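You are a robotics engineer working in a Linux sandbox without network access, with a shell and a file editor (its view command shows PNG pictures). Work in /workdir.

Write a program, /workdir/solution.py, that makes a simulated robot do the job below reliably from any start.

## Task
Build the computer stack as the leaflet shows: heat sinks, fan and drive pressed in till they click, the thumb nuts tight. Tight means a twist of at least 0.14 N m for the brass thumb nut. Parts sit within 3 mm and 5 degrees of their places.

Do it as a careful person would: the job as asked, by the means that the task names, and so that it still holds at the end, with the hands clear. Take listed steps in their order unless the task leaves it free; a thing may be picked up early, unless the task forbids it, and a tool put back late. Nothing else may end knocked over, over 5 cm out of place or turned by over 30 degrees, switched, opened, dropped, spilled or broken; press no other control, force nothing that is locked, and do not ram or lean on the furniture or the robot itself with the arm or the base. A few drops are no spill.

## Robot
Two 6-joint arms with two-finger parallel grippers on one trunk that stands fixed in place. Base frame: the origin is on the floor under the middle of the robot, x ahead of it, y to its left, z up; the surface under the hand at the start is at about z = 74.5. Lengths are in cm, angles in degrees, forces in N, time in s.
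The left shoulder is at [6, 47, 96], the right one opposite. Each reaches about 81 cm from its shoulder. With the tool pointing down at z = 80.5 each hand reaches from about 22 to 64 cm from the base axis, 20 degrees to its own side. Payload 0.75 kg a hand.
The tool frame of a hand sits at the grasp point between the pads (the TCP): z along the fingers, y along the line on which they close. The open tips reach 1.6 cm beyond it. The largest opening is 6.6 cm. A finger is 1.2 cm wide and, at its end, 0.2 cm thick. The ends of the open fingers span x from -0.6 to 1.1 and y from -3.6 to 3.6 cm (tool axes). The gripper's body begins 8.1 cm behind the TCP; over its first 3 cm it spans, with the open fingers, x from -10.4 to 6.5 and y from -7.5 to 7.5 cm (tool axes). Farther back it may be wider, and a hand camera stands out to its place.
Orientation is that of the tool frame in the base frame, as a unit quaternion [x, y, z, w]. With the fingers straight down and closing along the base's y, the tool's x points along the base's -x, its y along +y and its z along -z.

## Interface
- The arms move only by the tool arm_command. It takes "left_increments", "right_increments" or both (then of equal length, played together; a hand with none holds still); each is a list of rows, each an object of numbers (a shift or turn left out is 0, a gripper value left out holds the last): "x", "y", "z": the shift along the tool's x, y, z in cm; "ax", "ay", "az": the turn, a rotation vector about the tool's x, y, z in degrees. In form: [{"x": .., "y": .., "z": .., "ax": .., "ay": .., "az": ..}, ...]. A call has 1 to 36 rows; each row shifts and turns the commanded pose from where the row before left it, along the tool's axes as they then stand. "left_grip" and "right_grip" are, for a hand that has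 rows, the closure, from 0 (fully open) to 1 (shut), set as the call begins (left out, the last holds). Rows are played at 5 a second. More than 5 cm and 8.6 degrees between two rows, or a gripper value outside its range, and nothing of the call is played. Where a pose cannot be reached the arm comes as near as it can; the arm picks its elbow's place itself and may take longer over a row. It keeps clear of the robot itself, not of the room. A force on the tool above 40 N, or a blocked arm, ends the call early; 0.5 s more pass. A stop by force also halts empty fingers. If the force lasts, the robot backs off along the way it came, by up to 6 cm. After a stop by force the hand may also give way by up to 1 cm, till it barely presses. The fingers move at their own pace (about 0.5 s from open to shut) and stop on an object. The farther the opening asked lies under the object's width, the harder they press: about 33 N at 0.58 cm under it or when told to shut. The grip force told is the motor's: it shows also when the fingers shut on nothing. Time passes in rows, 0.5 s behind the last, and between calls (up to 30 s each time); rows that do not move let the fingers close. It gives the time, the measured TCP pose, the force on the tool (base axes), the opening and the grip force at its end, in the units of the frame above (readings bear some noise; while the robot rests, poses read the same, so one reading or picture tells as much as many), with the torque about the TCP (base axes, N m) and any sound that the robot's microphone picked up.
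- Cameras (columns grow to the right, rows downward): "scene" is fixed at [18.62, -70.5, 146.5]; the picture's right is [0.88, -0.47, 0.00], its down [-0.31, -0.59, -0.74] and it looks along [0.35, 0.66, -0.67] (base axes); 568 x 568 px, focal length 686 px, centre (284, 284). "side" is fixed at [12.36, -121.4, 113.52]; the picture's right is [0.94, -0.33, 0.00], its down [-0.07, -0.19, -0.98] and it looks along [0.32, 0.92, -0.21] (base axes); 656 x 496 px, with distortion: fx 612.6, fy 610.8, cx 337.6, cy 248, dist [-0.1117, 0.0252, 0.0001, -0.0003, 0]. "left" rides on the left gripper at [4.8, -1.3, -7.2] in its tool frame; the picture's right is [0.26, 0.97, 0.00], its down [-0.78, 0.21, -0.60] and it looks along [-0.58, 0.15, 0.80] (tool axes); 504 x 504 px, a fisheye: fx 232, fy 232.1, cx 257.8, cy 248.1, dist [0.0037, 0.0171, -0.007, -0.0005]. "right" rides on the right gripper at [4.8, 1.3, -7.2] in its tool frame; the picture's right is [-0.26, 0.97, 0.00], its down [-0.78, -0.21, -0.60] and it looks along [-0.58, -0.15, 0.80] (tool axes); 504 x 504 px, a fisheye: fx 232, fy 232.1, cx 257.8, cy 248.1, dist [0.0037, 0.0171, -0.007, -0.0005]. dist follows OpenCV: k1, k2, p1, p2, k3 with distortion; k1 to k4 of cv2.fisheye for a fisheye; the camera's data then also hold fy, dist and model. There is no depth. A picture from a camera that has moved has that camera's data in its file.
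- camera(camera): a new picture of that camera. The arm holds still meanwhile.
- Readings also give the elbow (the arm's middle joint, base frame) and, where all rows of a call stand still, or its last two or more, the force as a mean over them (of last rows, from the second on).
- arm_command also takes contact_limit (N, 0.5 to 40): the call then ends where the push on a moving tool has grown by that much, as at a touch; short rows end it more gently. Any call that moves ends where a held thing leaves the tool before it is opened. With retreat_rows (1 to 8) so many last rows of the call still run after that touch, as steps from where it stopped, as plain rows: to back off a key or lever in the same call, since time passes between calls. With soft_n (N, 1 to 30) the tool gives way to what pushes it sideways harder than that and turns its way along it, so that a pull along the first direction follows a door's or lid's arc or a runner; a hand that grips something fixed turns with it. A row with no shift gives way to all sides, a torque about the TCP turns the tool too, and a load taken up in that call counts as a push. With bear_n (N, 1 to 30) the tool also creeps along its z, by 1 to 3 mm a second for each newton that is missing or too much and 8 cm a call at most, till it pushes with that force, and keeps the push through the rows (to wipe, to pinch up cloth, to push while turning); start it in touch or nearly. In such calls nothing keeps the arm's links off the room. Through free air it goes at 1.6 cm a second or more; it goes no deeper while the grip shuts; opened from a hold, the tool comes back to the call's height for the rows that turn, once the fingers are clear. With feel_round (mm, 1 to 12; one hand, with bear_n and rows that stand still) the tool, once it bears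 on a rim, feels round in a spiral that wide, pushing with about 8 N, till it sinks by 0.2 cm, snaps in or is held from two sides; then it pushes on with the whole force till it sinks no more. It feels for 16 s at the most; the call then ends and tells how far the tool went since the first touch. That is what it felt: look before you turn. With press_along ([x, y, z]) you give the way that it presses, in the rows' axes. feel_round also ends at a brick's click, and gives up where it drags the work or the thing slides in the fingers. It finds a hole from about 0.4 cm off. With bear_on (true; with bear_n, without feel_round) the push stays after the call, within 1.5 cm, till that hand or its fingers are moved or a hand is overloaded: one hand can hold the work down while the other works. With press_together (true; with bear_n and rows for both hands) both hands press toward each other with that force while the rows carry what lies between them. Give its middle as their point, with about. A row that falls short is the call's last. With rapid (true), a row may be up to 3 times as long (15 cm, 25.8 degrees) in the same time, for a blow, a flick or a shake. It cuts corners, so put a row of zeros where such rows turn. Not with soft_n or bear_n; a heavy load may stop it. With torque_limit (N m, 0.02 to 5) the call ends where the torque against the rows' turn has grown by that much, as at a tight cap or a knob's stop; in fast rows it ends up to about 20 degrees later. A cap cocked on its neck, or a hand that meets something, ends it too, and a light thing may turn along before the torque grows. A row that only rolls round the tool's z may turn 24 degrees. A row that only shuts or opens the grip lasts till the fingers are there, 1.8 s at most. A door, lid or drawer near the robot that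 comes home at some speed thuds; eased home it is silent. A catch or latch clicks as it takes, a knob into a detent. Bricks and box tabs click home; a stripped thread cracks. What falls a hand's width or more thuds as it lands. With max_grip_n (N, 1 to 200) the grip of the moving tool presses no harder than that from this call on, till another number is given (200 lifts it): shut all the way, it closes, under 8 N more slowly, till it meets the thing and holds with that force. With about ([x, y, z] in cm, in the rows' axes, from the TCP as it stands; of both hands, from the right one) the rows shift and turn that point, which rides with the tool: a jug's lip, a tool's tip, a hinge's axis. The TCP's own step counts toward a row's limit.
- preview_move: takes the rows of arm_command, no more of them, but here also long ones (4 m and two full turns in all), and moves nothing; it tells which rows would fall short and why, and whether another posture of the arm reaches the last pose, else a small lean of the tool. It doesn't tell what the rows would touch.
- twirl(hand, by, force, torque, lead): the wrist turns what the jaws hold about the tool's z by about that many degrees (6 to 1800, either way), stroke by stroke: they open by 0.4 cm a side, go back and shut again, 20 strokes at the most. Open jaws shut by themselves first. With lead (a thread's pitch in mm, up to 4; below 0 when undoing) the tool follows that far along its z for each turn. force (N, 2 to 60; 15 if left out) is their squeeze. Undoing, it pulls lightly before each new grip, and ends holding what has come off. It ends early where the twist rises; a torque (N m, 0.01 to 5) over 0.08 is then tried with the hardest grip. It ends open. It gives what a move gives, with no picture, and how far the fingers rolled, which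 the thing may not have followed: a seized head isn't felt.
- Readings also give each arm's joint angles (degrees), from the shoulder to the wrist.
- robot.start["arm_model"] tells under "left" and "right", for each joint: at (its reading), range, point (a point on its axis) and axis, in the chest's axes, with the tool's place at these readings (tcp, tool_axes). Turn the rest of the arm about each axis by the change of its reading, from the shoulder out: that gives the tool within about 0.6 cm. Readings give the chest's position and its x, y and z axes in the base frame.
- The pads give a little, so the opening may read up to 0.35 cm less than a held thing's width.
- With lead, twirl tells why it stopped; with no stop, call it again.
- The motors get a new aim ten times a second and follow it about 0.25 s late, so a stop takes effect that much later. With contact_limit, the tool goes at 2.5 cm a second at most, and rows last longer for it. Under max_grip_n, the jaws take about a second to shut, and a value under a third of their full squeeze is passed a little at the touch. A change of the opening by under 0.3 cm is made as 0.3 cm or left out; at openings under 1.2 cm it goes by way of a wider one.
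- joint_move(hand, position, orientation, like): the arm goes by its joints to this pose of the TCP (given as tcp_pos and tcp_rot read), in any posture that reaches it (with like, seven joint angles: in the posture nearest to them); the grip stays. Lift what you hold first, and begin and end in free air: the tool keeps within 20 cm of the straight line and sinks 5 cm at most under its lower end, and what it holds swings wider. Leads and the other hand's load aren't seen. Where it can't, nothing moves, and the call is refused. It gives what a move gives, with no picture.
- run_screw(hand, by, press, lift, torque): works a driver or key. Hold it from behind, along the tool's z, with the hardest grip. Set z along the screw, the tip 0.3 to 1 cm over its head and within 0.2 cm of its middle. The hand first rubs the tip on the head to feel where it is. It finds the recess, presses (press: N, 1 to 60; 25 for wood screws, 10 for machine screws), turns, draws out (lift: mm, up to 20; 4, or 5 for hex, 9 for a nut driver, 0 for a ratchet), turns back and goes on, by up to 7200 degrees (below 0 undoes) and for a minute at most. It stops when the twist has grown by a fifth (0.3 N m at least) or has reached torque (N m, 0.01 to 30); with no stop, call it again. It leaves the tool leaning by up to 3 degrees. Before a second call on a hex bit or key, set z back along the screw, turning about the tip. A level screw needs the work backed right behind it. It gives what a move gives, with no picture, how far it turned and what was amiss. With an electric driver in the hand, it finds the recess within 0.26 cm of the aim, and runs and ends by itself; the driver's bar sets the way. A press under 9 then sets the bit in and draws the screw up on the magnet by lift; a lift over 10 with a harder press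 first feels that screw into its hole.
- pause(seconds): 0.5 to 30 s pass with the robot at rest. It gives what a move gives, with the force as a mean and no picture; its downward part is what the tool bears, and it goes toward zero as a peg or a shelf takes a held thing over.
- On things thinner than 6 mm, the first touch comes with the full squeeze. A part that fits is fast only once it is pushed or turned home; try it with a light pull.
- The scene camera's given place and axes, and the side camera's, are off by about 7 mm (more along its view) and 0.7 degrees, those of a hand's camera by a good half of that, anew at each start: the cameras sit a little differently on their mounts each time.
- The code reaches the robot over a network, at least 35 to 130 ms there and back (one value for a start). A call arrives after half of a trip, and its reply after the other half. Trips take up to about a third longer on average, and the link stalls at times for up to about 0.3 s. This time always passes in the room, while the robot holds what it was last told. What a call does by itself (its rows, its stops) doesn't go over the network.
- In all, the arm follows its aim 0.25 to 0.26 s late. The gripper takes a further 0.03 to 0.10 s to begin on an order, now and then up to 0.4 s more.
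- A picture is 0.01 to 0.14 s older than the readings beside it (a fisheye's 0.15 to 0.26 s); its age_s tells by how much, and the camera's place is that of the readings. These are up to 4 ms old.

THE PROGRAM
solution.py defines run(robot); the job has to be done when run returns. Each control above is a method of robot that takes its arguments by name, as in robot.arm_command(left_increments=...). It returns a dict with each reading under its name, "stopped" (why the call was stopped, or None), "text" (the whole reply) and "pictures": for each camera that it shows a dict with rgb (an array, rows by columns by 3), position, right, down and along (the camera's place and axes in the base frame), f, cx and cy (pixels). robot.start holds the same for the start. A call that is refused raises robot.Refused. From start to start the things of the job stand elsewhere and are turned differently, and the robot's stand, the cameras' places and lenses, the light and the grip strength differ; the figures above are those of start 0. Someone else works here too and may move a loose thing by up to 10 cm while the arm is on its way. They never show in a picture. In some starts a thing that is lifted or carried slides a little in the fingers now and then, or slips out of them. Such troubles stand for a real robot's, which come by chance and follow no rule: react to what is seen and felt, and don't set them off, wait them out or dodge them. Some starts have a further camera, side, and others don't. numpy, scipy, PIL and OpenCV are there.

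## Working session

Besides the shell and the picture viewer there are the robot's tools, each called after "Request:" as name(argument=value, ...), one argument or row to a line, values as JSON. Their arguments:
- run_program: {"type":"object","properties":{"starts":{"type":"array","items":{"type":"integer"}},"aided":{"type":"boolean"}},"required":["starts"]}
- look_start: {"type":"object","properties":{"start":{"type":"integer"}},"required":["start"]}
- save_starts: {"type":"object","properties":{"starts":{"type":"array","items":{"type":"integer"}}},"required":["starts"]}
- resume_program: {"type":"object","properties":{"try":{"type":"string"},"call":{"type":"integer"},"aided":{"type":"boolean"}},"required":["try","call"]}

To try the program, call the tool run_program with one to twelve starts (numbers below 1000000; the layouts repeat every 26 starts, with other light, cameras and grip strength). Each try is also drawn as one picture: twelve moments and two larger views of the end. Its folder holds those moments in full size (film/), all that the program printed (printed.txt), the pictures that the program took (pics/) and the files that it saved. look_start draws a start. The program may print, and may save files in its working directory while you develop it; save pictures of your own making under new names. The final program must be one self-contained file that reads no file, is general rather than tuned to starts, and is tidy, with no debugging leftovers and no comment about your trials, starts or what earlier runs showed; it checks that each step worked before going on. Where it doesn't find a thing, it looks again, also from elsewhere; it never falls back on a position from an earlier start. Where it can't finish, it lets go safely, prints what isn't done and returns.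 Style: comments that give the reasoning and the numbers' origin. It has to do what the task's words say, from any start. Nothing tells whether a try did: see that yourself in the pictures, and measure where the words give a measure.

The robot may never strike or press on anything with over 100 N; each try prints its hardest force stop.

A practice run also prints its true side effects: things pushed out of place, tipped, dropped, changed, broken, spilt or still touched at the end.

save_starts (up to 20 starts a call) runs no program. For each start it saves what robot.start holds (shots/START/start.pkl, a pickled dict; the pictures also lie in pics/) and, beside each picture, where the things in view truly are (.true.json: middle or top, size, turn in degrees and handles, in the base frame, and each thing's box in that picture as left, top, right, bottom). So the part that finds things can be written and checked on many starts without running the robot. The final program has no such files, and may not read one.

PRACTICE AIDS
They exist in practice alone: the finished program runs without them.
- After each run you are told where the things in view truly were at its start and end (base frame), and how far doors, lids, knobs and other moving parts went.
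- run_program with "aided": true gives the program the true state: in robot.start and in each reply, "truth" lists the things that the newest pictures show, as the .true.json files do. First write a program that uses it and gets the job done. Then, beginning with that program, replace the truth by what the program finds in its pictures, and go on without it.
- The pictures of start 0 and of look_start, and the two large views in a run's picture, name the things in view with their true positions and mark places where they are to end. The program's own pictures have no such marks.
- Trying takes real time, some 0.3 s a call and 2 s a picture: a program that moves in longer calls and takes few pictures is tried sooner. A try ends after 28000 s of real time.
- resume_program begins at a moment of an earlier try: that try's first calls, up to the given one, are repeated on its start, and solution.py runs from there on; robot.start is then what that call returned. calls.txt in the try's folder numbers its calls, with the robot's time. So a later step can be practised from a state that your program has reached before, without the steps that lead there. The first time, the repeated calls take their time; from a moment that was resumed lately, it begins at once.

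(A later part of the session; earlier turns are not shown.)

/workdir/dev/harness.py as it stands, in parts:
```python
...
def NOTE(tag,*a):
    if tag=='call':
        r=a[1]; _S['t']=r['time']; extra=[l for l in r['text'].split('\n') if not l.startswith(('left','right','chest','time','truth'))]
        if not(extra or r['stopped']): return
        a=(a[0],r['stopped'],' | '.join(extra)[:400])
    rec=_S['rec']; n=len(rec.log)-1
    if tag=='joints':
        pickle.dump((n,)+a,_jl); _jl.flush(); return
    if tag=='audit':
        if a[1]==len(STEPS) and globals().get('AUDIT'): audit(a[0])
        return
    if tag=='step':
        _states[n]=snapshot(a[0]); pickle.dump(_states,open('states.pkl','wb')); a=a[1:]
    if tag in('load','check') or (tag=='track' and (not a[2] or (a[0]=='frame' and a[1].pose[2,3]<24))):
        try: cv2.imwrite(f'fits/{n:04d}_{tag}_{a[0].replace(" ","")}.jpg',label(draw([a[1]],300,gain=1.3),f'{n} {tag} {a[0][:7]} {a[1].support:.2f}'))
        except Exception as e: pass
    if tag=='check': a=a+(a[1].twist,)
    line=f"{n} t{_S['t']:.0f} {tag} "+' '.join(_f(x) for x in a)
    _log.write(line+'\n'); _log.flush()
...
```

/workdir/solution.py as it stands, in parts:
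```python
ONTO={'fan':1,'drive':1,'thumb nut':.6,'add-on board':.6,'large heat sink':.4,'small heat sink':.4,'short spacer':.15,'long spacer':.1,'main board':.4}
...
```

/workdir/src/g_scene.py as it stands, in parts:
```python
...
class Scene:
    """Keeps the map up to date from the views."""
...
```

```bash
cd /workdir && sed -i "s/('left','right','chest','time','truth')/('left','right','chest','time','truth','stops so far')/" dev/harness.py && sed -i '/None stops so far: [0-9]*, the hardest at [0-9]* N$/d' runs/042_*/notes.txt
for s in 139 142; do echo $s; grep -B7 -A4 "passed its limit" runs/042_start$s/notes.txt | grep -v track | cut -c1-130; done; sed -n '/^class Arm/,$p' src/d_arm.py
```

```text
139
237 t452 move right [-0.09  0.15 -0.29] 0.00 [-4.2, -5.0, 2.2] 6.60
238 t452 grasp right long spacer [ 29.27 -18.03  76.  ] 6.00 0.07
239 t453 move right [-0.07  0.17  0.01] 0.00 [0.1, 3.1, -1.7] 2.60
240 t454 move right [ 0.05 -0.12 -0.21] 0.00 [1.9, 1.6, 3.7] 2.60
241 t456 move right [-0.02 -0.21 -0.13] 0.00 [-2.2, -4.0, 3.6] 2.60
242 t457 call arm_command stopped in row 1 (right hand): the force on the tool passed its limit at 40 N (the readings are from aft
242 t457 closed 1.43 1.40 [-0.13  0.11 -0.12][-0.1 -0.2  0.2] True
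243 t459 move right [-0.11 -0.03 -0.13] 0.00 [-0.3, -0.1, -7.2] 1.36
244 t459 load long spacer sup 0.71 exp 39 sur 3 [-0.12 -0.03 -0.03][-0.4  0.  -0. ] [ 0.22 -0.    3.51]
245 t461 move right [-0.2  -0.13 -0.36] 0.00 [-3.8, -9.4, 0.4] 1.36
142
276 t532 grasp left long spacer [38.66  3.76 76.  ] 0.00 0.01
277 t534 move left [ 0.06 -0.07  0.02] 0.00 [-8.9, 12.4, 1.0] 2.60
278 t535 move left [ 0.04 -0.06  0.03] 0.00 [2.8, -2.6, 3.4] 2.60
279 t536 move left [-0.01  0.02  0.03] 0.00 [1.1, -2.0, 3.9] 2.60
280 t537 call arm_command stopped in row 1 (left hand): the force on the tool passed its limit at 40 N (the readings are from afte
280 t537 closed 1.27 1.40 [-0.12 -0.22 -0.24][ 0.1 -0.3 -0. ] True
281 t539 move left [-0.04  0.24 -0.72] 0.00 [-0.3, 0.3, -5.6] 1.27
282 t539 load long spacer sup 0.67 exp 43 sur 3 [-0.34  0.03  0.17][-0.3  4.6  0. ] [0.44 0.05 3.92]
282 t539 seat long spacer 1.65
class Arm:
    """One arm, steered in true poses.

    The true joint angles differ from their readings by constant offsets, which
    the map estimates from the pictures, along with the camera's mount.
    """

    def __init__(self, link, hand):
        self.link, self.hand = link, hand
        model, chest = link.start["arm_model"][hand], link.start["chest position"]
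        self.home = np.array(model["at"])[REAL_JOINTS] * DEG
        self.limits = np.array(model["range"])[REAL_JOINTS] * DEG
        self.points = np.array(model["point"])[REAL_JOINTS] + chest
        self.axes = unit(np.array(model["axis"])[REAL_JOINTS])
        self.home_tool = squared_up(pose(np.array(model["tool_axes"]).T,
                                         np.add(model["tcp"], chest)))
        self.shoulder = self.points[1]
        self.offsets = np.zeros(6)
        self.mount = inverse(self.read_pose()) @ Picture(link.start["pictures"][hand]).told
        self.command = self.read_pose()
        self.bias = np.zeros(6)
        self.load = None   # the thing in the fingers, with its pose in the tool's axes
        self.tint = None   # the table's colour as this arm's camera shows it

    def reading(self, name):
        return self.link.readings[f"{self.hand}_{name}"]

    def read_pose(self):
        return pose(Rotation.from_quat(self.reading("tcp_rot")).as_matrix(),
                    self.reading("tcp_pos"))

    def forward(self, joints):
        """The tool's pose at these joint angles, and its 6 x 6 Jacobian."""
        moved, axes, points = np.eye(4), [], []
        for axis, point, angle in zip(self.axes, self.points, joints - self.home):
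            axes.append(moved[:3, :3] @ axis)
            points.append(moved[:3, :3] @ point + moved[:3, 3])
            rotation = turn(axis * angle)
            moved = moved @ pose(rotation, point - rotation @ point)
        tool = moved @ self.home_tool
        return tool, np.c_[np.cross(axes, tool[:3, 3] - points), axes].T

    def solve(self, target, joints):
        """The joint angles nearest to the given ones that reach the target."""
        scale = np.repeat([1.0, HAND_LENGTH], 3)
        for _ in range(40):
            tool, jacobian = self.forward(joints)
            miss = scale * np.r_[target[:3, 3] - tool[:3, 3],
                                 turn_vector(target[:3, :3] @ tool[:3, :3].T)]
            if length(miss) < 1e-3:
                break
            jacobian = jacobian * scale[:, None]
            step = np.linalg.solve(jacobian.T @ jacobian + 0.05 * np.eye(6), jacobian.T @ miss)
            joints = joints + step * min(1, 0.35 / np.abs(step).max())
            joints[2] = max(joints[2], 8 * DEG)
        return joints

    def posture(self, target):
        """The joint angles for a target, with the elbow up and the roll within its range."""
        toward = heading(target[:3, 3] - self.shoulder)
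        joints = np.array([toward * self.axes[0, 2], 45, 55, 0, 70, 0]) * DEG
        tool, jacobian = self.forward(joints)
        aligned = swing(target[:3, 2], tool[:3, 2]) @ target[:3, :3]
        joints[5] = turn_vector(aligned @ tool[:3, :3].T) @ jacobian[3:, 5]
        joints = self.solve(target, joints)
        joints[5] = wrap(joints[5], 2 * np.pi)
        return joints

    def wrist(self, target):
        """The wrist's centre, from the shoulder, with the tool at the target."""
        return target[:3, 3] - HAND_LENGTH * target[:3, 2] - self.shoulder

    def reaches(self, target):
        return 24 < length(self.wrist(target)) < ARM_LENGTH

    def within_reach(self, target):
        """The target, drawn toward the shoulder at its own height if it is too far."""
        wrist = self.wrist(target)
        room = np.sqrt((ARM_LENGTH + 0.4) ** 2 - wrist[2] ** 2)
        return shift(*wrist[:2] * min(0, room / length(wrist[:2]) - 1)) @ target

    def strain(self, target):
        """A cost for the posture. A straight wrist would make the forearm spin."""
        joints = self.posture(target)
        margins = np.minimum(joints - self.limits[:, 0], self.limits[:, 1] - joints) / DEG
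        # The shoulder needs nearly all of its range for the farthest parts.
        if margins[1] < 0.5 or margins[5] < 10 or joints[4] < 12 * DEG or abs(joints[3]) > 95 * DEG:
            return np.inf
        return (abs(joints[3]) + 0.3 * abs(joints[5] - self.joints[5])) / 2 + (
            max(4 - margins[1], 0) + max(25 - joints[4] / DEG, 0) / 4)

    @property
    def joints(self):
        """The true joint angles. The pose's reading refines theirs, which are rounded."""
        joints = np.array(self.reading("joint angles"))[REAL_JOINTS] * DEG
        tool, jacobian = self.forward(joints)
        miss, slopes = self.read_pose()[:3, 3] - tool[:3, 3], jacobian[:3]
        fine = slopes.T @ np.linalg.solve(slopes @ slopes.T + 100 * np.eye(3), miss)
        return joints + fine + self.offsets

    @property
    def tool(self):
        return self.forward(self.joints)[0]

    @property
    def opening(self):
        return self.reading("grip_width")

    def _aim(self, joints, direction, push):
        """The pose to command so that joints moving in this direction arrive and push."""
        jacobian = self.forward(joints)[1]
        lead = TRAIL * direction + SAG * jacobian[2] + self.bias
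        return self.forward(joints - self.offsets + lead + push @ jacobian[:3] / STIFFNESS)[0]

    def _rows(self, aims):
        """Rows within the robot's limits (5 cm, 8.6 degrees) that pass through the aims."""
        rows = []
        for aim in aims:
            way = aim[:3, 3] - self.command[:3, 3]
            spin = turn_vector(self.command[:3, :3].T @ aim[:3, :3])
            count = int(max(length(way) / 4.9, length(spin) / (8.4 * DEG))) + 1
            for k in range(count):
                step = (self.command[:3, :3] @ turn(spin * k / count)).T @ way
                values = np.r_[step, spin / DEG] / count
                rows.append(dict(zip(("x", "y", "z", "ax", "ay", "az"), map(float, values))))
            self.command = aim
        return rows

    def _play(self, rows, opening=None, **settings):
        if opening is not None:
            settings[f"{self.hand}_grip"] = float(np.clip(1 - opening / FULL_OPENING, 0, 1))
        for first in range(0, len(rows), 36):
            part = {f"{self.hand}_increments": rows[first:first + 36]}
            if self.link.call("arm_command", **part, **settings)["stopped"]:
                self.guess_command()
                return False
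        return True

    def path(self, joints, target, step):
        """Joint angles along a straight line, at most step cm apart and ever closer at its end."""
        place, last = self.forward(joints)[0][:3, 3], self.posture(target)
        spin = np.abs(last - joints)[[0, 3, 5]].sum()
        count = int(1.5 * max(length(target[:3, 3] - place) / step, spin / (8 * DEG))) + 1
        for share in 1 - (1 - np.arange(1, count + 1) / count) ** 1.5:
            between = joints + share * (last - joints)
            passing = pose(self.forward(between)[0][:3, :3],
                           place + share * (target[:3, 3] - place))
            yield share, self.solve(self.within_reach(passing), between)

    def move(self, *targets, step=4.0, opening=None, push=0.0, learn=0.3):
        """Goes straight from target to target, and at the last pushes down with push N.

        Returns whether the robot played it all. What the joints miss at the end
        goes into the bias with the share learn, which must be 0 in touch.
        """
        joints, aims = self.joints, []
        for target in targets:
            first = joints
            path = list(self.path(first, self.within_reach(target), step))
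            for (share, following), (before, _) in zip(path, [(0, None)] + path):
                direction = np.tanh((following - joints) / (share - before) / (0.2 * DEG))
                joints = following
                force = push * share * (target is targets[-1])
                aims.append(self._aim(joints, direction, -UP * force))
        done = self._play(self._rows(aims) + [{"x": 0.0}], opening)
        NOTE("joints", self.hand, joints, self.joints, direction, self.forward(joints)[1][2], self.bias, push, learn, done)  #DEV
        if done and learn and length((self.forward(joints)[0] - self.tool)[:3, 3]) > 1.3:
            # Friction leaves 0.7 cm at the most, so the robot has cut the way short.
            self.guess_command()
            done = False
        if done:
            self.bias += learn * np.clip(joints - self.joints, -DEG, DEG)
        NOTE("move", self.hand, self.tool[:3, 3] - targets[-1][:3, 3], push, self.reading("force"), self.opening)  #DEV
        return done

    def grip(self, opening):
        self._play([{"x": 0.0}], opening)

    def roll(self, degrees, step, opening=None, feed=0.0, pivot=0.0, **settings):
        """Turns about the tool's axis, or about one pivot cm along its x from it.

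        Without a pivot only the last joint moves. Returns whether it got there.
        """
        count = int(np.ceil(abs(degrees) / step)) or 1
        self.command = self.command @ pose(about_z(degrees), (pivot, 0, feed)) @ shift(-pivot)
        rows = [{"az": float(degrees / count), "z": feed / count}] * count
        if pivot:
            settings["about"] = [pivot, 0.0, 0.0]
        # The fingers get 0.6 s to open first.
        return self._play([{"x": 0.0}] * 3 * (opening is not None) + rows, opening, **settings)

    def guess_command(self):
        """Takes the commanded pose for the one that would hold the arm where it is."""
        self.command = self._aim(self.joints, 0, np.zeros(3))

    def synchronise(self):
        """Makes the commanded pose known again. To be used in free air."""
        self.bias = np.zeros(6)
        self.guess_command()
        self.link.call("joint_move", hand=self.hand,
                       position=[float(value) for value in self.command[:3, 3]],
                       orientation=[float(value) for value in
                                    Rotation.from_matrix(self.command[:3, :3]).as_quat()])
```

```bash
cd /workdir && cat solution.py && wc -l src/* && ls | head -30 && ls tries 2>/dev/null | tail -15
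```

```text
ONTO={'fan':1,'drive':1,'thumb nut':.6,'add-on board':.6,'large heat sink':.4,'small heat sink':.4,'short spacer':.15,'long spacer':.1,'main board':.4}
exec(open('/workdir/dev/harness.py').read())
   108 src/a_geometry.py
   388 src/b_picture.py
   247 src/c_models.py
   253 src/d_arm.py
     7 src/doc.txt
   198 src/e_map.py
   311 src/f_finder.py
   356 src/g_scene.py
   428 src/h_plan.py
   295 src/i_hands.py
   389 src/j_job.py
  2980 total
__pycache__
build.py
crop.py
dev
mont.py
pics
runs
shots
solution.py
src
start0
v
```

```bash
cd /workdir && cat dev/st.py && cat dev/harness.py && cat dev/ed.py
```

```text
# restores the job's state of a logged run offline: job,R=load(run,n); job.view(n)
exec(open('/workdir/dev/core.py').read())
def NOTE(tag,*a):
    if tag in SHOW: print(tag,*['sup %.2f exp %.0f sur %.0f'%(x.support,x.expected,x.surprise) if isinstance(x,Fit) else x for x in a])
SHOW=set()
def load(run,n):
    R=Replay(run); job=Job(R); R.link=job.link; R.arms={a.hand:a for a in job.arms}
    S=pickle.load(open(f'/workdir/runs/{run}/states.pkl','rb')); st=pickle.loads(S[max(k for k in S if k<=n)]); sc=job.scene
    for a,d in zip(job.arms,st['arms']): a.__dict__.update(d)
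    K={k.name:k for k in KINDS}
    for nm,p,o,m,b in st['things']:
        t=Thing(K[nm],sc.models[K[nm]],p); t.misses,t.setbacks=m,b; sc.map.things.append(t)
    sc.map.covariance=st['cov']; sc.floor=Floor.__new__(Floor); sc.floor.__dict__.update(st['floor']); sc.set_built(st['built'])
    return job,R
# development harness: solution.py execs this; src is snapshotted at the start of each try
exec(open('/workdir/dev/core.py').read())
sys.path.insert(0,'/workdir/dev'); from rec import Rec
import traceback,resource
os.makedirs('fits',exist_ok=True)
_log=open('notes.txt','w'); _S=dict(n=0,t=0,pic=-1,truth=None,job=None)
def _f(x):
    if isinstance(x,Fit): return 'sup %.2f exp %.0f sur %.0f'%(x.support,x.expected,x.surprise)
    if isinstance(x,float) or isinstance(x,np.floating): return '%.2f'%x
    if isinstance(x,list) and x and isinstance(x[0],Fit): return '(%.2f %.2f)'%(x[0].support,x[1].support)
    if isinstance(x,np.ndarray) and x.shape==(6,): return str(x[:3])+str((x[3:]/DEG).round(1))
    return str(x)
def NOTE(tag,*a):
    if tag=='call':
        r=a[1]; _S['t']=r['time']; extra=[l for l in r['text'].split('\n') if not l.startswith(('left','right','chest','time','truth','stops so far'))]
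        if not(extra or r['stopped']): return
        a=(a[0],r['stopped'],' | '.join(extra)[:400])
    rec=_S['rec']; n=len(rec.log)-1
    if tag=='joints':
        pickle.dump((n,)+a,_jl); _jl.flush(); return
    if tag=='audit':
        if a[1]==len(STEPS) and globals().get('AUDIT'): audit(a[0])
        return
    if tag=='step':
        _states[n]=snapshot(a[0]); pickle.dump(_states,open('states.pkl','wb')); a=a[1:]
    if tag in('load','check') or (tag=='track' and (not a[2] or (a[0]=='frame' and a[1].pose[2,3]<24))):
        try: cv2.imwrite(f'fits/{n:04d}_{tag}_{a[0].replace(" ","")}.jpg',label(draw([a[1]],300,gain=1.3),f'{n} {tag} {a[0][:7]} {a[1].support:.2f}'))
        except Exception as e: pass
    if tag=='check': a=a+(a[1].twist,)
    line=f"{n} t{_S['t']:.0f} {tag} "+' '.join(_f(x) for x in a)
    _log.write(line+'\n'); _log.flush()
_states={}; _jl=open('joints.pkl','wb')
def audit(job):
    arm=job.builder
    def curve(n,d):
        out=[]; j0=arm.reading('joint angles')[-1]
        for k in range(n):
            arm.command=arm.command@pose(about_z(d)); arm._play([{'az':d},{'x':0.},{'x':0.}])
            out.append((j0-arm.reading('joint angles')[-1],arm.reading('wrist_torque')[2]))
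            if abs(out[-1][1])>.4: break
        return ' '.join('%.1f:%.2f'%o for o in out)
    for i in range(15,19):
        frame=job.find(FRAME); nut=apply(frame.pose,STEPS[i][1])
        wound=arm.posture(pose(DOWN,nut+(0.55+TIP)*UP)); wound[5]=ROLL_RANGE*DEG; tool=arm.forward(wound)[0]
        job.travel(arm,at_height(tool,CLEAR),2.9); job.go(arm,shift(z=1.0)@tool,step=1.,learn=.6)
        nut=job.centre_on(nut,.3); NOTE('AUD free',curve(3,1.5)); arm.grip(0)
        NOTE('AUD fwd' if i%2 else 'AUD back',curve(14,1.5 if i%2 else -1.0),arm.opening)
        job.release(arm,2.9,CLEAR-arm.tool[2,3]); job.scene.map.loosen(frame,NUDGE); arm.grip(6.6); job.check_seat(i)
def snapshot(job):
    sc=job.scene
    return pickle.dumps(dict(arms=[{k:getattr(a,k) for k in('offsets','mount','command','bias','tint')} for a in job.arms],
        things=[(t.kind.name,t.pose,t.on_table,t.misses,t.setbacks) for t in sc.map.things],cov=sc.map.covariance,floor=sc.floor.__dict__,
        built=sc.built,hints={k.name:v for k,v in job.hints.items()},active=job.active and job.active.hand,rounds=job.rounds))
def restore(rec,state=True):
    job=Job(rec); job.link.readings=rec.now
    if not state: return job
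    S=pickle.load(open(f'/workdir/runs/{RESUME[0]}/states.pkl','rb')); st=pickle.loads(S[max(k for k in S if k<=RESUME[1]+1)]); sc=job.scene
    for a,d in zip(job.arms,st['arms']): a.__dict__.update(d)
    K={k.name:k for k in KINDS}
    for n,p,o,m,b in st['things']:
        t=Thing(K[n],sc.models[K[n]],p); t.misses,t.setbacks=m,b; sc.map.things.append(t)
    sc.map.covariance=st['cov']; sc.floor=Floor.__new__(Floor); sc.floor.__dict__.update(st['floor'])
    sc.set_built(st['built']); job.hints={K[k]:v for k,v in st['hints'].items()}
    job.active={a.hand:a for a in job.arms}.get(st['active']); job.rounds=st['rounds']
    return job
# practice of the recovery: lets a carried part go at a random point of its way
import random
_rng=random.Random(); _travel,_play=Hands.travel,Arm._play
def _travel2(self,arm,target,opening=None):
    D=globals().get('DROPS'); l=arm.load
    if D and l and not getattr(l,'rolled',0):
        l.rolled=1; done=_S.setdefault('dropped',{})
        _S['drop']=_rng.random()<D.get(l.kind.name,D.get('any',0)) and done.get(l.kind,0)<(l.kind.count+1)//2
        if _S['drop']: done[l.kind]=done.get(l.kind,0)+1
    return _travel(self,arm,target,opening)
def _play2(self,rows,opening=None,**k):
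    if _S.get('drop') and self.load and len(rows)>=4:
        _S['drop']=False; n=_rng.randint(1,min(len(rows)-3,20))
        _play(self,rows[:n]); NOTE('DROP',self.load.kind.name,(self.tool@self.load.pose)[:3,3],angle_between((self.tool@self.load.pose)[:3,2],UP))
        _play(self,rows[n:n+3],min(self.opening+0.35,6.6)); _play(self,[{'x':0.}],6.6); _play(self,[{'x':0.}],0)
        T=self.link.robot.camera(camera='scene').get('truth',[]); NOTE('TRUTH',[(t['centre'],t['tilt']) for t in T if NAMES.get(t['name'],t['name']).endswith(self.load.kind.name)])
        self.guess_command(); return False
    return _play(self,rows,opening,**k)
Hands.travel,Arm._play=_travel2,_play2
_insert=Job.insert; _onto=set()
def _insert2(self,frame,place,entry):
    P=globals().get('ONTO',{}); arm=self.builder; l=arm.load; key=self.scene.built
    if key not in _onto:
        _onto.add(key)
        if _rng.random()<P.get(l.kind.name,P.get('any',0)):
            boards=self.scene.all_of(*BOARDS)
            host=_rng.choice(boards) if boards and (l.kind in BOARDS or _rng.random()<.25) else frame
            hx,hy=(6.4,3.0) if host.kind is not MAIN else (3,2)
            at=apply(host.pose,(_rng.uniform(-hx,hx),_rng.uniform(-hy,hy),0)); at[2]=TABLE+(OVER_POSTS if host is frame else _rng.uniform(4,7))
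            tool=shift(*(at-(arm.tool@l.pose)[:3,3]))@arm.tool
            if arm.reaches(tool):
                self.travel(arm,tool); NOTE('DROP',l.kind.name,host.kind.name,at)
                arm._play([{'x':0.}]*2,min(arm.opening+0.35,6.6)); arm._play([{'x':0.}],6.6); arm._play([{'x':0.}],0)
                T=self.link.robot.camera(camera='scene').get('truth',[]); NOTE('TRUTH',[(t['centre'],t['tilt']) for t in T if NAMES.get(t['name'],t['name']).endswith(l.kind.name)])
                self.go(arm,shift(z=.1)@arm.tool)
    return _insert(self,frame,place,entry)
Job.insert=_insert2
_run=run
def run(robot):
    rec=_S['rec']=Rec(robot)
    if 'RESUME' in globals():
        old=pickle.load(open(f'/workdir/runs/{RESUME[0]}/log.pkl','rb'))[0][2]
        for p in old['pictures'].values(): p['rgb']=cv2.imdecode(p['rgb'],1)[...,::-1]
        rec.now=robot.start; rec.start=old; rec.log=[('start',{},old)]+[('skip',{},{})]*RESUME[1]
    t0=time.time(); c0=time.process_time()
    try: (globals().get('experiment') or _run)(rec)
    except Exception: traceback.print_exc(file=sys.stdout)
    print('calls',len(rec.log),'sim %.0f real %.0f cpu %.0f mem %d'%(_S['t'],time.time()-t0,time.process_time()-c0,resource.getrusage(0).ru_maxrss//1024))
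    rec.save()
def edit(name, *pairs):
    p=f'/workdir/src/{name}.py'; s=open(p).read()
    for a,b in pairs:
        assert s.count(a)==1,(name,a,s.count(a)); s=s.replace(a,b)
    open(p,'w').write(s)
def between(name,a,b,new):
    p=f'/workdir/src/{name}.py'; s=open(p).read(); i=s.index(a); j=s.index(b,i) if b else len(s)
    open(p,'w').write(s[:i]+new+s[j:])
```

```bash
cd /workdir && cat src/h_plan.py
```

```text
# ---------------------------------------------------------------------------
# Planning: grasps, free places and ways that touch nothing
# ---------------------------------------------------------------------------

# The left arm builds, because the boards wait on its side. With the fingers straight down
# it can work, and hover over the posts, up to this distance from its shoulder.
UPRIGHT_REACH = 57.0

# How high above a part's underside the fingers' ends take it. They stay above the sockets'
# rims (0.5 and 0.4 cm) and reach 0.5 cm below the long boards.
GRIP_HEIGHT = {MAIN: 0.95, ADDON: -0.5, PANEL: -0.45, FAN: 0.62, DRIVE: 0.62, LARGE_SINK: 0.85,
               SMALL_SINK: 0.75, LONG_SPACER: 1.9, SHORT_SPACER: 1.2, NUT: 0.5}
PLAY = 1.2   # how much wider than a thing the fingers open round it
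OVER_POSTS = POST_TOP + 1.3   # the height at which a part's underside passes over the frame


def hand_points(opening):
    """Points on the fingers and on the gripper's body, in the tool's axes."""
    depth, along, across = np.meshgrid([0, 0.3, 0.6, 1, 1.5, 2, 2.6, 3.3, 4, 4.8, 5.6, 6.5],
                                       np.linspace(0, 1, 8), np.linspace(0, 1, 4))
    finger = np.stack([-0.12 - 0.365 * depth + along * (0.97 + 0.565 * depth),
                       opening / 2 + 0.1 * depth + across * (0.24 + 0.33 * depth),
                       TIP - depth], -1).reshape(-1, 3)
    body = np.stack(np.meshgrid(np.linspace(-10.4, 6.5, 12), np.linspace(-7.5, 7.5, 11),
                                [-8.1, -12, -16]), -1).reshape(-1, 3)
    outside = (body[:, 2] > -9) | (np.abs(body[:, 0] + 1.95) > 8)
    return np.vstack([finger, finger * (1, -1, 1), body[outside]])


def load_points(load):
    """Points on a held thing, in the tool's axes."""
    if load is None:
        return np.zeros((0, 3))
    shares = np.stack(np.meshgrid(*[np.linspace(-0.5, 0.5, 9)] * 2, [0, 1]), -1).reshape(-1, 3)
    return apply(load.pose, shares * load.kind.size)


def distances(mask):
    """For each cell, the distance to the nearest one of a mask."""
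    return cv2.distanceTransform((~mask).astype(np.uint8), cv2.DIST_L2, 5) * CELL


class Obstacles:
    """The height of everything on the table, widened by a near, a fair and a good margin."""

    MARGINS, COSTS = (0.25, 0.5, 1.25), (40, 4, 1.5)

    def __init__(self, scene, but=(), also=()):
        self.heights = scene.floor.heights.copy()
        for thing in but:
            # What a thing rests on, the rack or the peg plate, isn't in the way of its grasp.
            # If nothing else helps, the fingers also feel their way down beside those.
            if thing.kind is MAIN or not thing.on_table or thing.setbacks > 1:
                near = distances(footprint(thing)) < max(2.5, 2.0 * thing.setbacks)
                self.heights[near & (self.heights < 2)] = 0
        for thing in [*scene.map.things, *also]:
            if thing not in but:
                raise_heights(self.heights, thing.model, thing.pose)
        # Nothing is set down beyond the tape, nor round a lost frame. That may have been
        # moved by 10 cm, and reaches 9 cm from its middle.
        self.taboo = ~scene.floor.own
        if scene.frame_is_lost():
            self.taboo |= np.linalg.norm(GRID - scene.frame_was[:2], axis=-1) < 19
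        self.layers = np.dstack([cv2.dilate(self.heights, disc(margin / CELL))
                                 for margin in self.MARGINS])

    def cost(self, tool, points):
        points = apply(tool, points)
        depths = (at_cells(self.layers, points) + TABLE - points[:, 2:]).max(0)
        return np.clip(depths / 0.3 + 0.3, 0, 1) @ self.COSTS

    def safe_height(self, tool, points):
        """The TCP's height at which the points pass 1 cm over everything."""
        points = apply(tool, points)
        return tool[2, 3] + 1.0 + (at_cells(self.layers, points)[:, 2] + TABLE - points[:, 2]).max()

    def spots(self, kind, builder, keep_out):
        """Free places for a part, 1.5 cm apart, with a cost for crowded and for far ones."""
        room = np.minimum(distances((self.heights > 0) | self.taboo), distances(keep_out) + 1.5)
        room = room[::6, ::6].ravel() - length(kind.size[:2]) / 2
        spots = GRID[::6, ::6].reshape(-1, 2)
        reach = np.linalg.norm(spots - builder.shoulder[:2], axis=1)
        costs = 1.5 * np.maximum(3.5 - room, 0) + np.where(reach < UPRIGHT_REACH - 1, 0, reach / 3)
        usable = (room > (0.6 if kind in BOARDS else 1.2)) & (reach > 28) & (reach < 66)
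        return spots[usable], costs[usable]


class Option:
    """A pose for an arm's tool, the width between its fingers there, and its cost."""

    def __init__(self, arm, tool, width, cost):
        self.arm, self.tool, self.width, self.cost = arm, tool, width, cost

    @property
    def opening(self):
        return min(self.width + PLAY, FULL_OPENING)


def best_option(options, obstacles, limit=30, sequel=None):
    """The cheapest option, with the costs of its clearance, posture and sequel; or None.

    Those three costs together must stay under the limit.
    """
    best = None
    for option in sorted(options, key=lambda option: option.cost):
        allowed = min(limit, best.cost - option.cost) if best else limit
        if allowed <= 0:
            break
        if option.arm.reaches(option.tool):
            more = obstacles.cost(option.tool, hand_points(option.opening))
            if more < allowed:
                more += option.arm.strain(option.tool)
            if more < allowed and sequel:
                more += sequel(option)
            if more < allowed:
                option.cost += more
                best = option
    return best


def pinch(stance, yaw, lean=0.0, side=0.0):
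    """The tool's pose with the middle between the fingers' ends at a stance's origin."""
    rotation = tool_rotation(yaw, lean, side)
    # A leaning pad meets an upright side a little behind its end.
    return stance @ pose(rotation, -rotation @ (PAD_X, 0, TIP) + (
        about_z(yaw) @ (0.3 * np.sin(lean * DEG), 0, 0)))


def tip_height(tool, opening):
    """How high over the table the lowest corner of the fingers' ends is."""
    corners = list(product((-0.12, 0.85), (-opening / 2, opening / 2), [TIP]))
    return apply(tool, corners)[:, 2].min() - TABLE


def port_grasps(thing, builder):
    """The main board lies too flat for its edges, so it is taken by its ports.

    That is across the middle one if possible, else across the right one or along all three.
    """
    for x, along, width, cost in ((-0.85, 0, 1.6, 0), (0.75, 0, 1.6, 2), (-0.95, 90, 4.8, 3)):
        stance = thing.pose @ shift(x, -2.1, GRIP_HEIGHT[MAIN])
        for yaw, lean, side in product((0, 180), range(-32, 33, 8), range(-20, 21, 5)):
            tool = pinch(stance, along + yaw, lean, side)
            yield Option(builder, tool, width, cost + (abs(lean) + 3 * abs(side)) / 8
                         + angle_between(tool[:3, 2], -UP) / 20)


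def long_board_grasps(thing, builder):
    """Grasps across its long edges, as deep as the table allows.

    The add-on board is too thin for that on the bare table, but has a header in its middle.
    """
    kind, depth = thing.kind, GRIP_HEIGHT[thing.kind]
    for yaw, lean, side in product((0, 180), range(-16, 17, 4), (0, -2.5, 2.5, -5, 5)):
        cost = (abs(lean) + 3 * abs(side)) / 4
        for x in (0, -1.5, 1.5, -3, 3):
            tool = pinch(thing.pose @ shift(x, 0, depth), yaw, lean, side)
            rise = max(0.08 - tip_height(tool, FULL_OPENING), 0)
            if depth + rise < (0.18 if kind is PANEL else -0.1):
                yield Option(builder, shift(z=rise) @ tool, kind.size[1],
                             cost + 3 * abs(x) + 20 * rise)
        if kind is ADDON:
            yield Option(builder, pinch(thing.pose @ shift(0.6, 0, 0.45), yaw, lean, side), 3.6,
                         cost + 10)


def can_point_up(direction):
    """Whether the tool can lean so that a direction in its axes points up.

    Beyond -44 and 60 degrees the gripper's body would meet the table before the fingers.
    """
    return abs(direction[1]) < 0.7 and -44 < heading(-direction[[2, 0]]) < 60


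def tumbled_grasps(thing, arms, righting=True):
    """Grasps of a part that lies on its side or upside down.

    The righting ones lean so far, one way or the other, that the hand can give it
    a quarter turn toward upright. The others only serve to move it.
    """
    kind, axis = thing.kind, thing.pose[:3, 2]
    square = about_z(heading(axis if thing.lying else thing.pose[:3, 0]))
    # A hold a little toward its top keeps the fingers off the table once it is upright.
    middle = thing.middle + 0.2 * axis * (thing.lying and kind not in SPACERS)
    for yaw, lean in product(range(0, 360, 90 if thing.lying or kind.period else 30),
                             (-37, 53) if righting else range(-25, 36, 10)):
        depth = min(0.15, thing.height / 2 - 0.12 - 0.5 * np.sin(abs(lean) * DEG))
        tool = pinch(pose(square, middle - depth * UP), yaw, lean)
        own = tool[:3, :3].T @ thing.pose[:3, :3]
        width = kind.size[np.abs(own[1]).argmax()]
        ends = (own[:, 2], -own[:, 2])[:1 + (kind in SPACERS)]
        if not (righting and thing.lying) or any(map(can_point_up, ends)):
            # Held across its longer side, a part is turned about that and doesn't stand on end.
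            cost = (8 if righting else 35) + abs(lean) / 20 + abs(kind.size[:2].max() - width) * 2
            yield from (Option(arm, tool, width, cost) for arm in arms)


def part_grasps(thing, arms, spots, spot_costs):
    """Upright grasps of the building arm are the cheapest; all others go by way of a spot."""
    kind = thing.kind
    if not thing.upright:
        # If it is hemmed in, it is first laid down where there is more room.
        yield from tumbled_grasps(thing, arms)
        yield from tumbled_grasps(thing, arms, righting=False)
        return
    for arm, lean in product(arms, (0, -10, *range(8, 51, 6))):
        # The part is set down with the lean with which it was taken, which adds to the reach.
        near = np.linalg.norm(spots - arm.shoulder[:2], axis=1) < (
            ARM_LENGTH - 2 + HAND_LENGTH * np.sin(abs(lean) * DEG))
        detour = 6 + abs(lean) / 10 + spot_costs[near].min(initial=40)
        # One that has fallen onto other things is taken by its top, clear of those round it.
        height = max(GRIP_HEIGHT[kind], 0.25 + 0.5 * np.sin(abs(lean) * DEG),
                     (kind.size[2] - 0.5) * (thing.level > 1))
        for yaw in range(0, 360, 15):
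            askew = abs(wrap(yaw, 90)) if kind.period else 0
            width = np.abs(about_z(yaw)[:2, 1]) @ kind.size[:2] if kind.period else kind.size[0]
            tool = pinch(thing.pose @ shift(z=height), yaw, lean)
            # A slight lean may keep the fingers off the posts that stand beside a socket.
            if arm is arms[0] and askew == 0 and abs(lean) <= 10 * (kind in SNAPPING):
                # The wrist is to spin a nut, so that is taken near the wrist's axis.
                centred = tool @ shift((PAD_X - 0.08) * (kind is NUT))
                yield Option(arm, centred, width, abs(lean) / 4)
            elif askew < (20 if kind is DRIVE else 40):
                yield Option(arm, tool, width, detour + askew / 4)


def favour(options, near, tried):
    """Adds costs for turning away from the pose near, if given, and for repeating failed tries."""
    def alike(a, b):
        # The trace of the turn between them is 1 + 2 cos of its angle, here of 18 degrees.
        return (a[:3, :3] * b[:3, :3]).sum() > 2.9

    for option in options:
        option.cost += 10 * sum(alike(tool, option.tool) for tool in tried)
        option.cost += 8 * (near is not None and not alike(near, option.tool))
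        yield option


def weighs_on(other, thing):
    """Whether a raised thing leans or lies on another. After three setbacks that is let pass."""
    if other is thing or other.on_table or other.setbacks > 2:
        return False
    if other.kind is MAIN and thing.kind in SMALL_PARTS:
        return (grown(footprint(other), 0.5 / CELL) & footprint(thing)).any()
    return other.level > thing.level + 0.1 and at_cells(footprint(thing), other.middle)


def best_grasp(scene, thing, keep_out=NOWHERE, but=(), also=(), near=None, place=None):
    """The best way to take a thing, or None. Other things may be thought away, or added.

    If it is to go to a place in the frame, a grasp must also let the hand get there.
    """
    def seating(grasp):
        load = Load(thing, inverse(grasp.tool) @ thing.pose, grasp.width)
        if grasp.arm is not arms[0] or not load.sits_well:
            return 0
        seat = best_seat(grasp.arm, load, frames[0], place, obstacles)
        return min(seat.cost / 5, 9) if seat else np.inf

    # Lifting a thing would tip over whatever leans or lies on it.
    if any(weighs_on(other, thing) for other in scene.all_of(MAIN, *SMALL_PARTS)
           if other not in but):
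        return None
    arms, obstacles = scene.map.arms, Obstacles(scene, (thing, *but), also)
    frames = scene.all_of(FRAME) if place and thing.kind.period else []
    if thing.kind in BOARDS:
        options = (port_grasps if thing.kind is MAIN else long_board_grasps)(thing, arms[0])
    else:
        options = part_grasps(thing, arms, *obstacles.spots(thing.kind, arms[0], keep_out))
    return best_option(favour(options, near, thing.tried), obstacles, sequel=frames and seating)


def best_resting_place(scene, arm, keep_out=NOWHERE):
    """The best way to set the held thing on free table, or None.

    It is to rest as nearly upright as the hand can lean, and so that it can be turned on.
    """
    def righting(option):
        # It may come to rest some degrees off, so the next grasp mustn't depend on that.
        where = option.tool @ load.pose
        things = (Thing(load.kind, load.model, pose(about_z(yaw) @ where[:3, :3], where[:3, 3]))
                  for yaw in (-10, 10))
        return 0 if all(best_option(tumbled_grasps(thing, scene.map.arms), obstacles, 8)
                        for thing in things) else np.inf

    load, obstacles, arm_at = arm.load, Obstacles(scene), arm.tool[:2, 3]
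    up = max((axis for axis in AXES if can_point_up(load.pose[:3, :3] @ axis)),
             key=lambda axis: axis[2] - 0.1 * load.pose[2, :3] @ axis)
    rest = load.kind.placed(swing(up, UP), load.kind.height(up) / 2 * UP)
    turned = [pose(about_z(yaw)) @ rest @ inverse(load.pose) for yaw in range(0, 360, 30)]
    spots = zip(*obstacles.spots(load.kind, scene.map.arms[0], keep_out))
    return best_option((Option(arm, shift(*spot, TABLE) @ tool, arm.opening,
                               cost + length(spot - arm_at) / 15)
                        for spot, cost in spots for tool in turned), obstacles,
                       sequel=up[2] < 1 and righting)


def best_seat(arm, load, frame, place, obstacles):
    """The best pose of the tool that puts its load at a place in the frame, or None."""
    options = []
    for yaw in range(0, 360, load.kind.period or 15):
        tool = frame.pose @ pose(about_z(yaw), place) @ inverse(load.pose)
        # The camera should hang over the frame's middle, from where it sees most of it.
        aside = angle_between(tool[:3, 0] * (1, 1, 0), (frame.middle - tool[:3, 3]) * (1, 1, 0))
        option = Option(arm, tool, load.width - 0.3, aside / 60 * (load.kind not in BOARDS))
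        option.seat = pose(about_z(yaw), place)
        if arm.reaches(shift(z=OVER_POSTS - place[2]) @ tool):
            options.append(option)
    return best_option(options, obstacles, 200)


def presses(arm, frame, kind, place):
    """The tool's poses with the fingers' ends on the top of a part in its place."""
    top = frame.pose @ shift(*place) @ shift(z=kind.size[2])
    stance, opening, yaws = top, 0.0, range(0, 360, 15)
    if kind is SMALL_SINK:
        # Its socket lies beyond the studs, so the main board would tip. The other finger
        # holds that down by the large sink, which is 4.2 cm away and 0.2 cm higher.
        stance = top @ pose(turn((0, 3.8 * DEG, 0))) @ shift(-2.1, 0.1)
        opening, yaws = 4.0, (-90, 90)
    for yaw in yaws:
        tool = pinch(stance, yaw)
        yield Option(arm, tool, opening - PLAY, angle_between(tool[:3, 0], arm.tool[:3, 0]) / 60)


def out_of_reach(where, builder):
    """How far the farthest post of a frame at this pose lies beyond the upright reach."""
    posts = apply(where, [(x, y, 0) for x, y in POSTS])
    return np.linalg.norm(posts[:, :2] - builder.shoulder[:2], axis=1).max() - UPRIGHT_REACH


def finished_stack(where):
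    """The room that the stack will take at this pose, with 0.5 cm to spare."""
    stack = Thing(FRAME, Model(), where)
    stack.model.block(0, 0, 0, PLATE_TOP, 8.0, 4.7)
    stack.model.block(0, 0, 0, PANEL_LEVEL + 1.5, 7.1, 3.6)
    return stack


def lane(grasp):
    """The table over which the hand, in this grasp, is lower than the finished stack."""
    points = apply(grasp.tool, hand_points(grasp.opening))
    low = points[points[:, 2] < TABLE + PANEL_LEVEL + 2]
    return fill_hull(np.zeros(NOWHERE.shape, np.uint8), cells(low)) > 0


def pulled(where, post, way):
    """The frame's pose after a post has been pulled some way.

    Friction acts some 7 cm from the frame's middle, so it swings in behind the post.
    """
    for step in np.tile(way / 5, (5, 1)):
        lever = where[:3, :3] @ (*post, 0)
        spin = turn(np.cross(lever, step) / (7.0 ** 2 + lever @ lever))
        where = pose(spin @ where[:3, :3], where[:3, 3] + lever + step - spin @ lever)
    return where


def in_lanes(where, gaps):
    """Whether the stack would stand in a lane. gaps holds the cells' distances from them."""
    outline = [(x, y, 0) for x in np.linspace(-7.1, 7.1, 9) for y in (-3.6, 0, 3.6)]
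    return at_cells(gaps, apply(where, outline)).min() < 1.5


class Pull:
    """A straight pull on one post: its way, the frame's pose at its end and the table swept."""

    PLATE = np.array([(-7.5, -4.2, 0), (7.5, -4.2, 0), (7.5, 4.2, 0), (-7.5, 4.2, 0)])

    def __init__(self, grasp, way, end, swept, cost):
        self.grasp, self.way, self.end, self.swept = grasp, way, end, swept > 0
        self.cost, self.parts = grasp.cost + length(way) / 2 + cost, []


def pulls_along(frame, post, grasp, direction, gaps):
    """The pull in one direction that brings the frame within reach and out of the lanes.

    While it is out of reach, one that leaves it in a lane will also do, and at worst
    a short one that brings it nearer and turns it for the next.
    """
    end, swept = frame.pose, np.zeros(NOWHERE.shape, np.uint8)
    too_far = out_of_reach(end, grasp.arm) > 0
    for gone in range(1, 35):
        end = pulled(end, post, direction)
        # The farther it goes, the less sure its turn is.
        margin = np.sign(Pull.PLATE) * min(0.25 * gone, 1.2)
        fill_hull(swept, cells(apply(end, Pull.PLATE + margin)))
        beyond = out_of_reach(end, grasp.arm) + 1.5
        if beyond < 0 and not in_lanes(end, gaps):
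            yield Pull(grasp, direction * gone, end, swept, 0)
            return
        if too_far and (beyond < 0 or gone == 7):
            yield Pull(grasp, direction * gone, end, swept, 100 + 10 * max(beyond, 0))
            too_far = beyond >= 0


def post_grasp(scene, frame, post):
    """The best grasp of a post, as low as the parts on it allow, so that the frame doesn't tip."""
    rest = Thing(FRAME, Model(), frame.pose)
    rest.model.solids = frame.model.solids[(frame.model.solids[:, :2] != post).any(1)
                                           | (frame.model.solids[:, 3] < POST_TOP - 0.5)]
    obstacles = Obstacles(scene, [frame], [rest])
    level = min(at_cells(obstacles.heights, apply(frame.pose, (*post, 0))) + 1.0, POST_TOP - 0.3)
    capped = any(kind is NUT and place[:2] == post for kind, place, _ in STEPS[:scene.built])
    stance, width = frame.pose @ shift(*post, level), NUT.size[0] if capped else 0.55
    return best_option([Option(scene.map.arms[0], pinch(stance, yaw, lean), width, lean / 8)
                        for yaw in range(0, 360, 15) for lean in range(0, 36, 5)], obstacles)


def plan_pull(scene, frame, gaps):
    """The best pull, with the parts that lie in its way; or None."""
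    others = [(thing, footprint(thing)) for thing in scene.map.things if thing is not frame]
    fixed = scene.floor.heights > 0
    for thing in scene.all_of(FRAME, MAIN):
        fixed &= ~grown(footprint(thing), 1.0 / CELL) | (scene.floor.heights > 1.5)
    fixed |= ~scene.floor.own & ~grown(footprint(frame), 0.5 / CELL)
    inward, best = heading(scene.map.arms[0].shoulder - frame.middle), None
    for post in POSTS:
        grasp = post_grasp(scene, frame, post)
        for swerve in range(-104, 105, 8) if grasp else ():
            for pull in pulls_along(frame, post, grasp, about_z(inward + swerve)[:, 0], gaps):
                pull.parts = [thing for thing, cover in others if (cover & pull.swept).any()]
                pull.cost += 10 * np.count_nonzero(fixed & pull.swept) * CELL ** 2 + sum(
                    {MAIN: 15, ADDON: np.inf, PANEL: np.inf}.get(thing.kind, 6)
                    for thing in pull.parts)
                if pull.cost < (best.cost if best else np.inf):
                    best = pull
    return best
```

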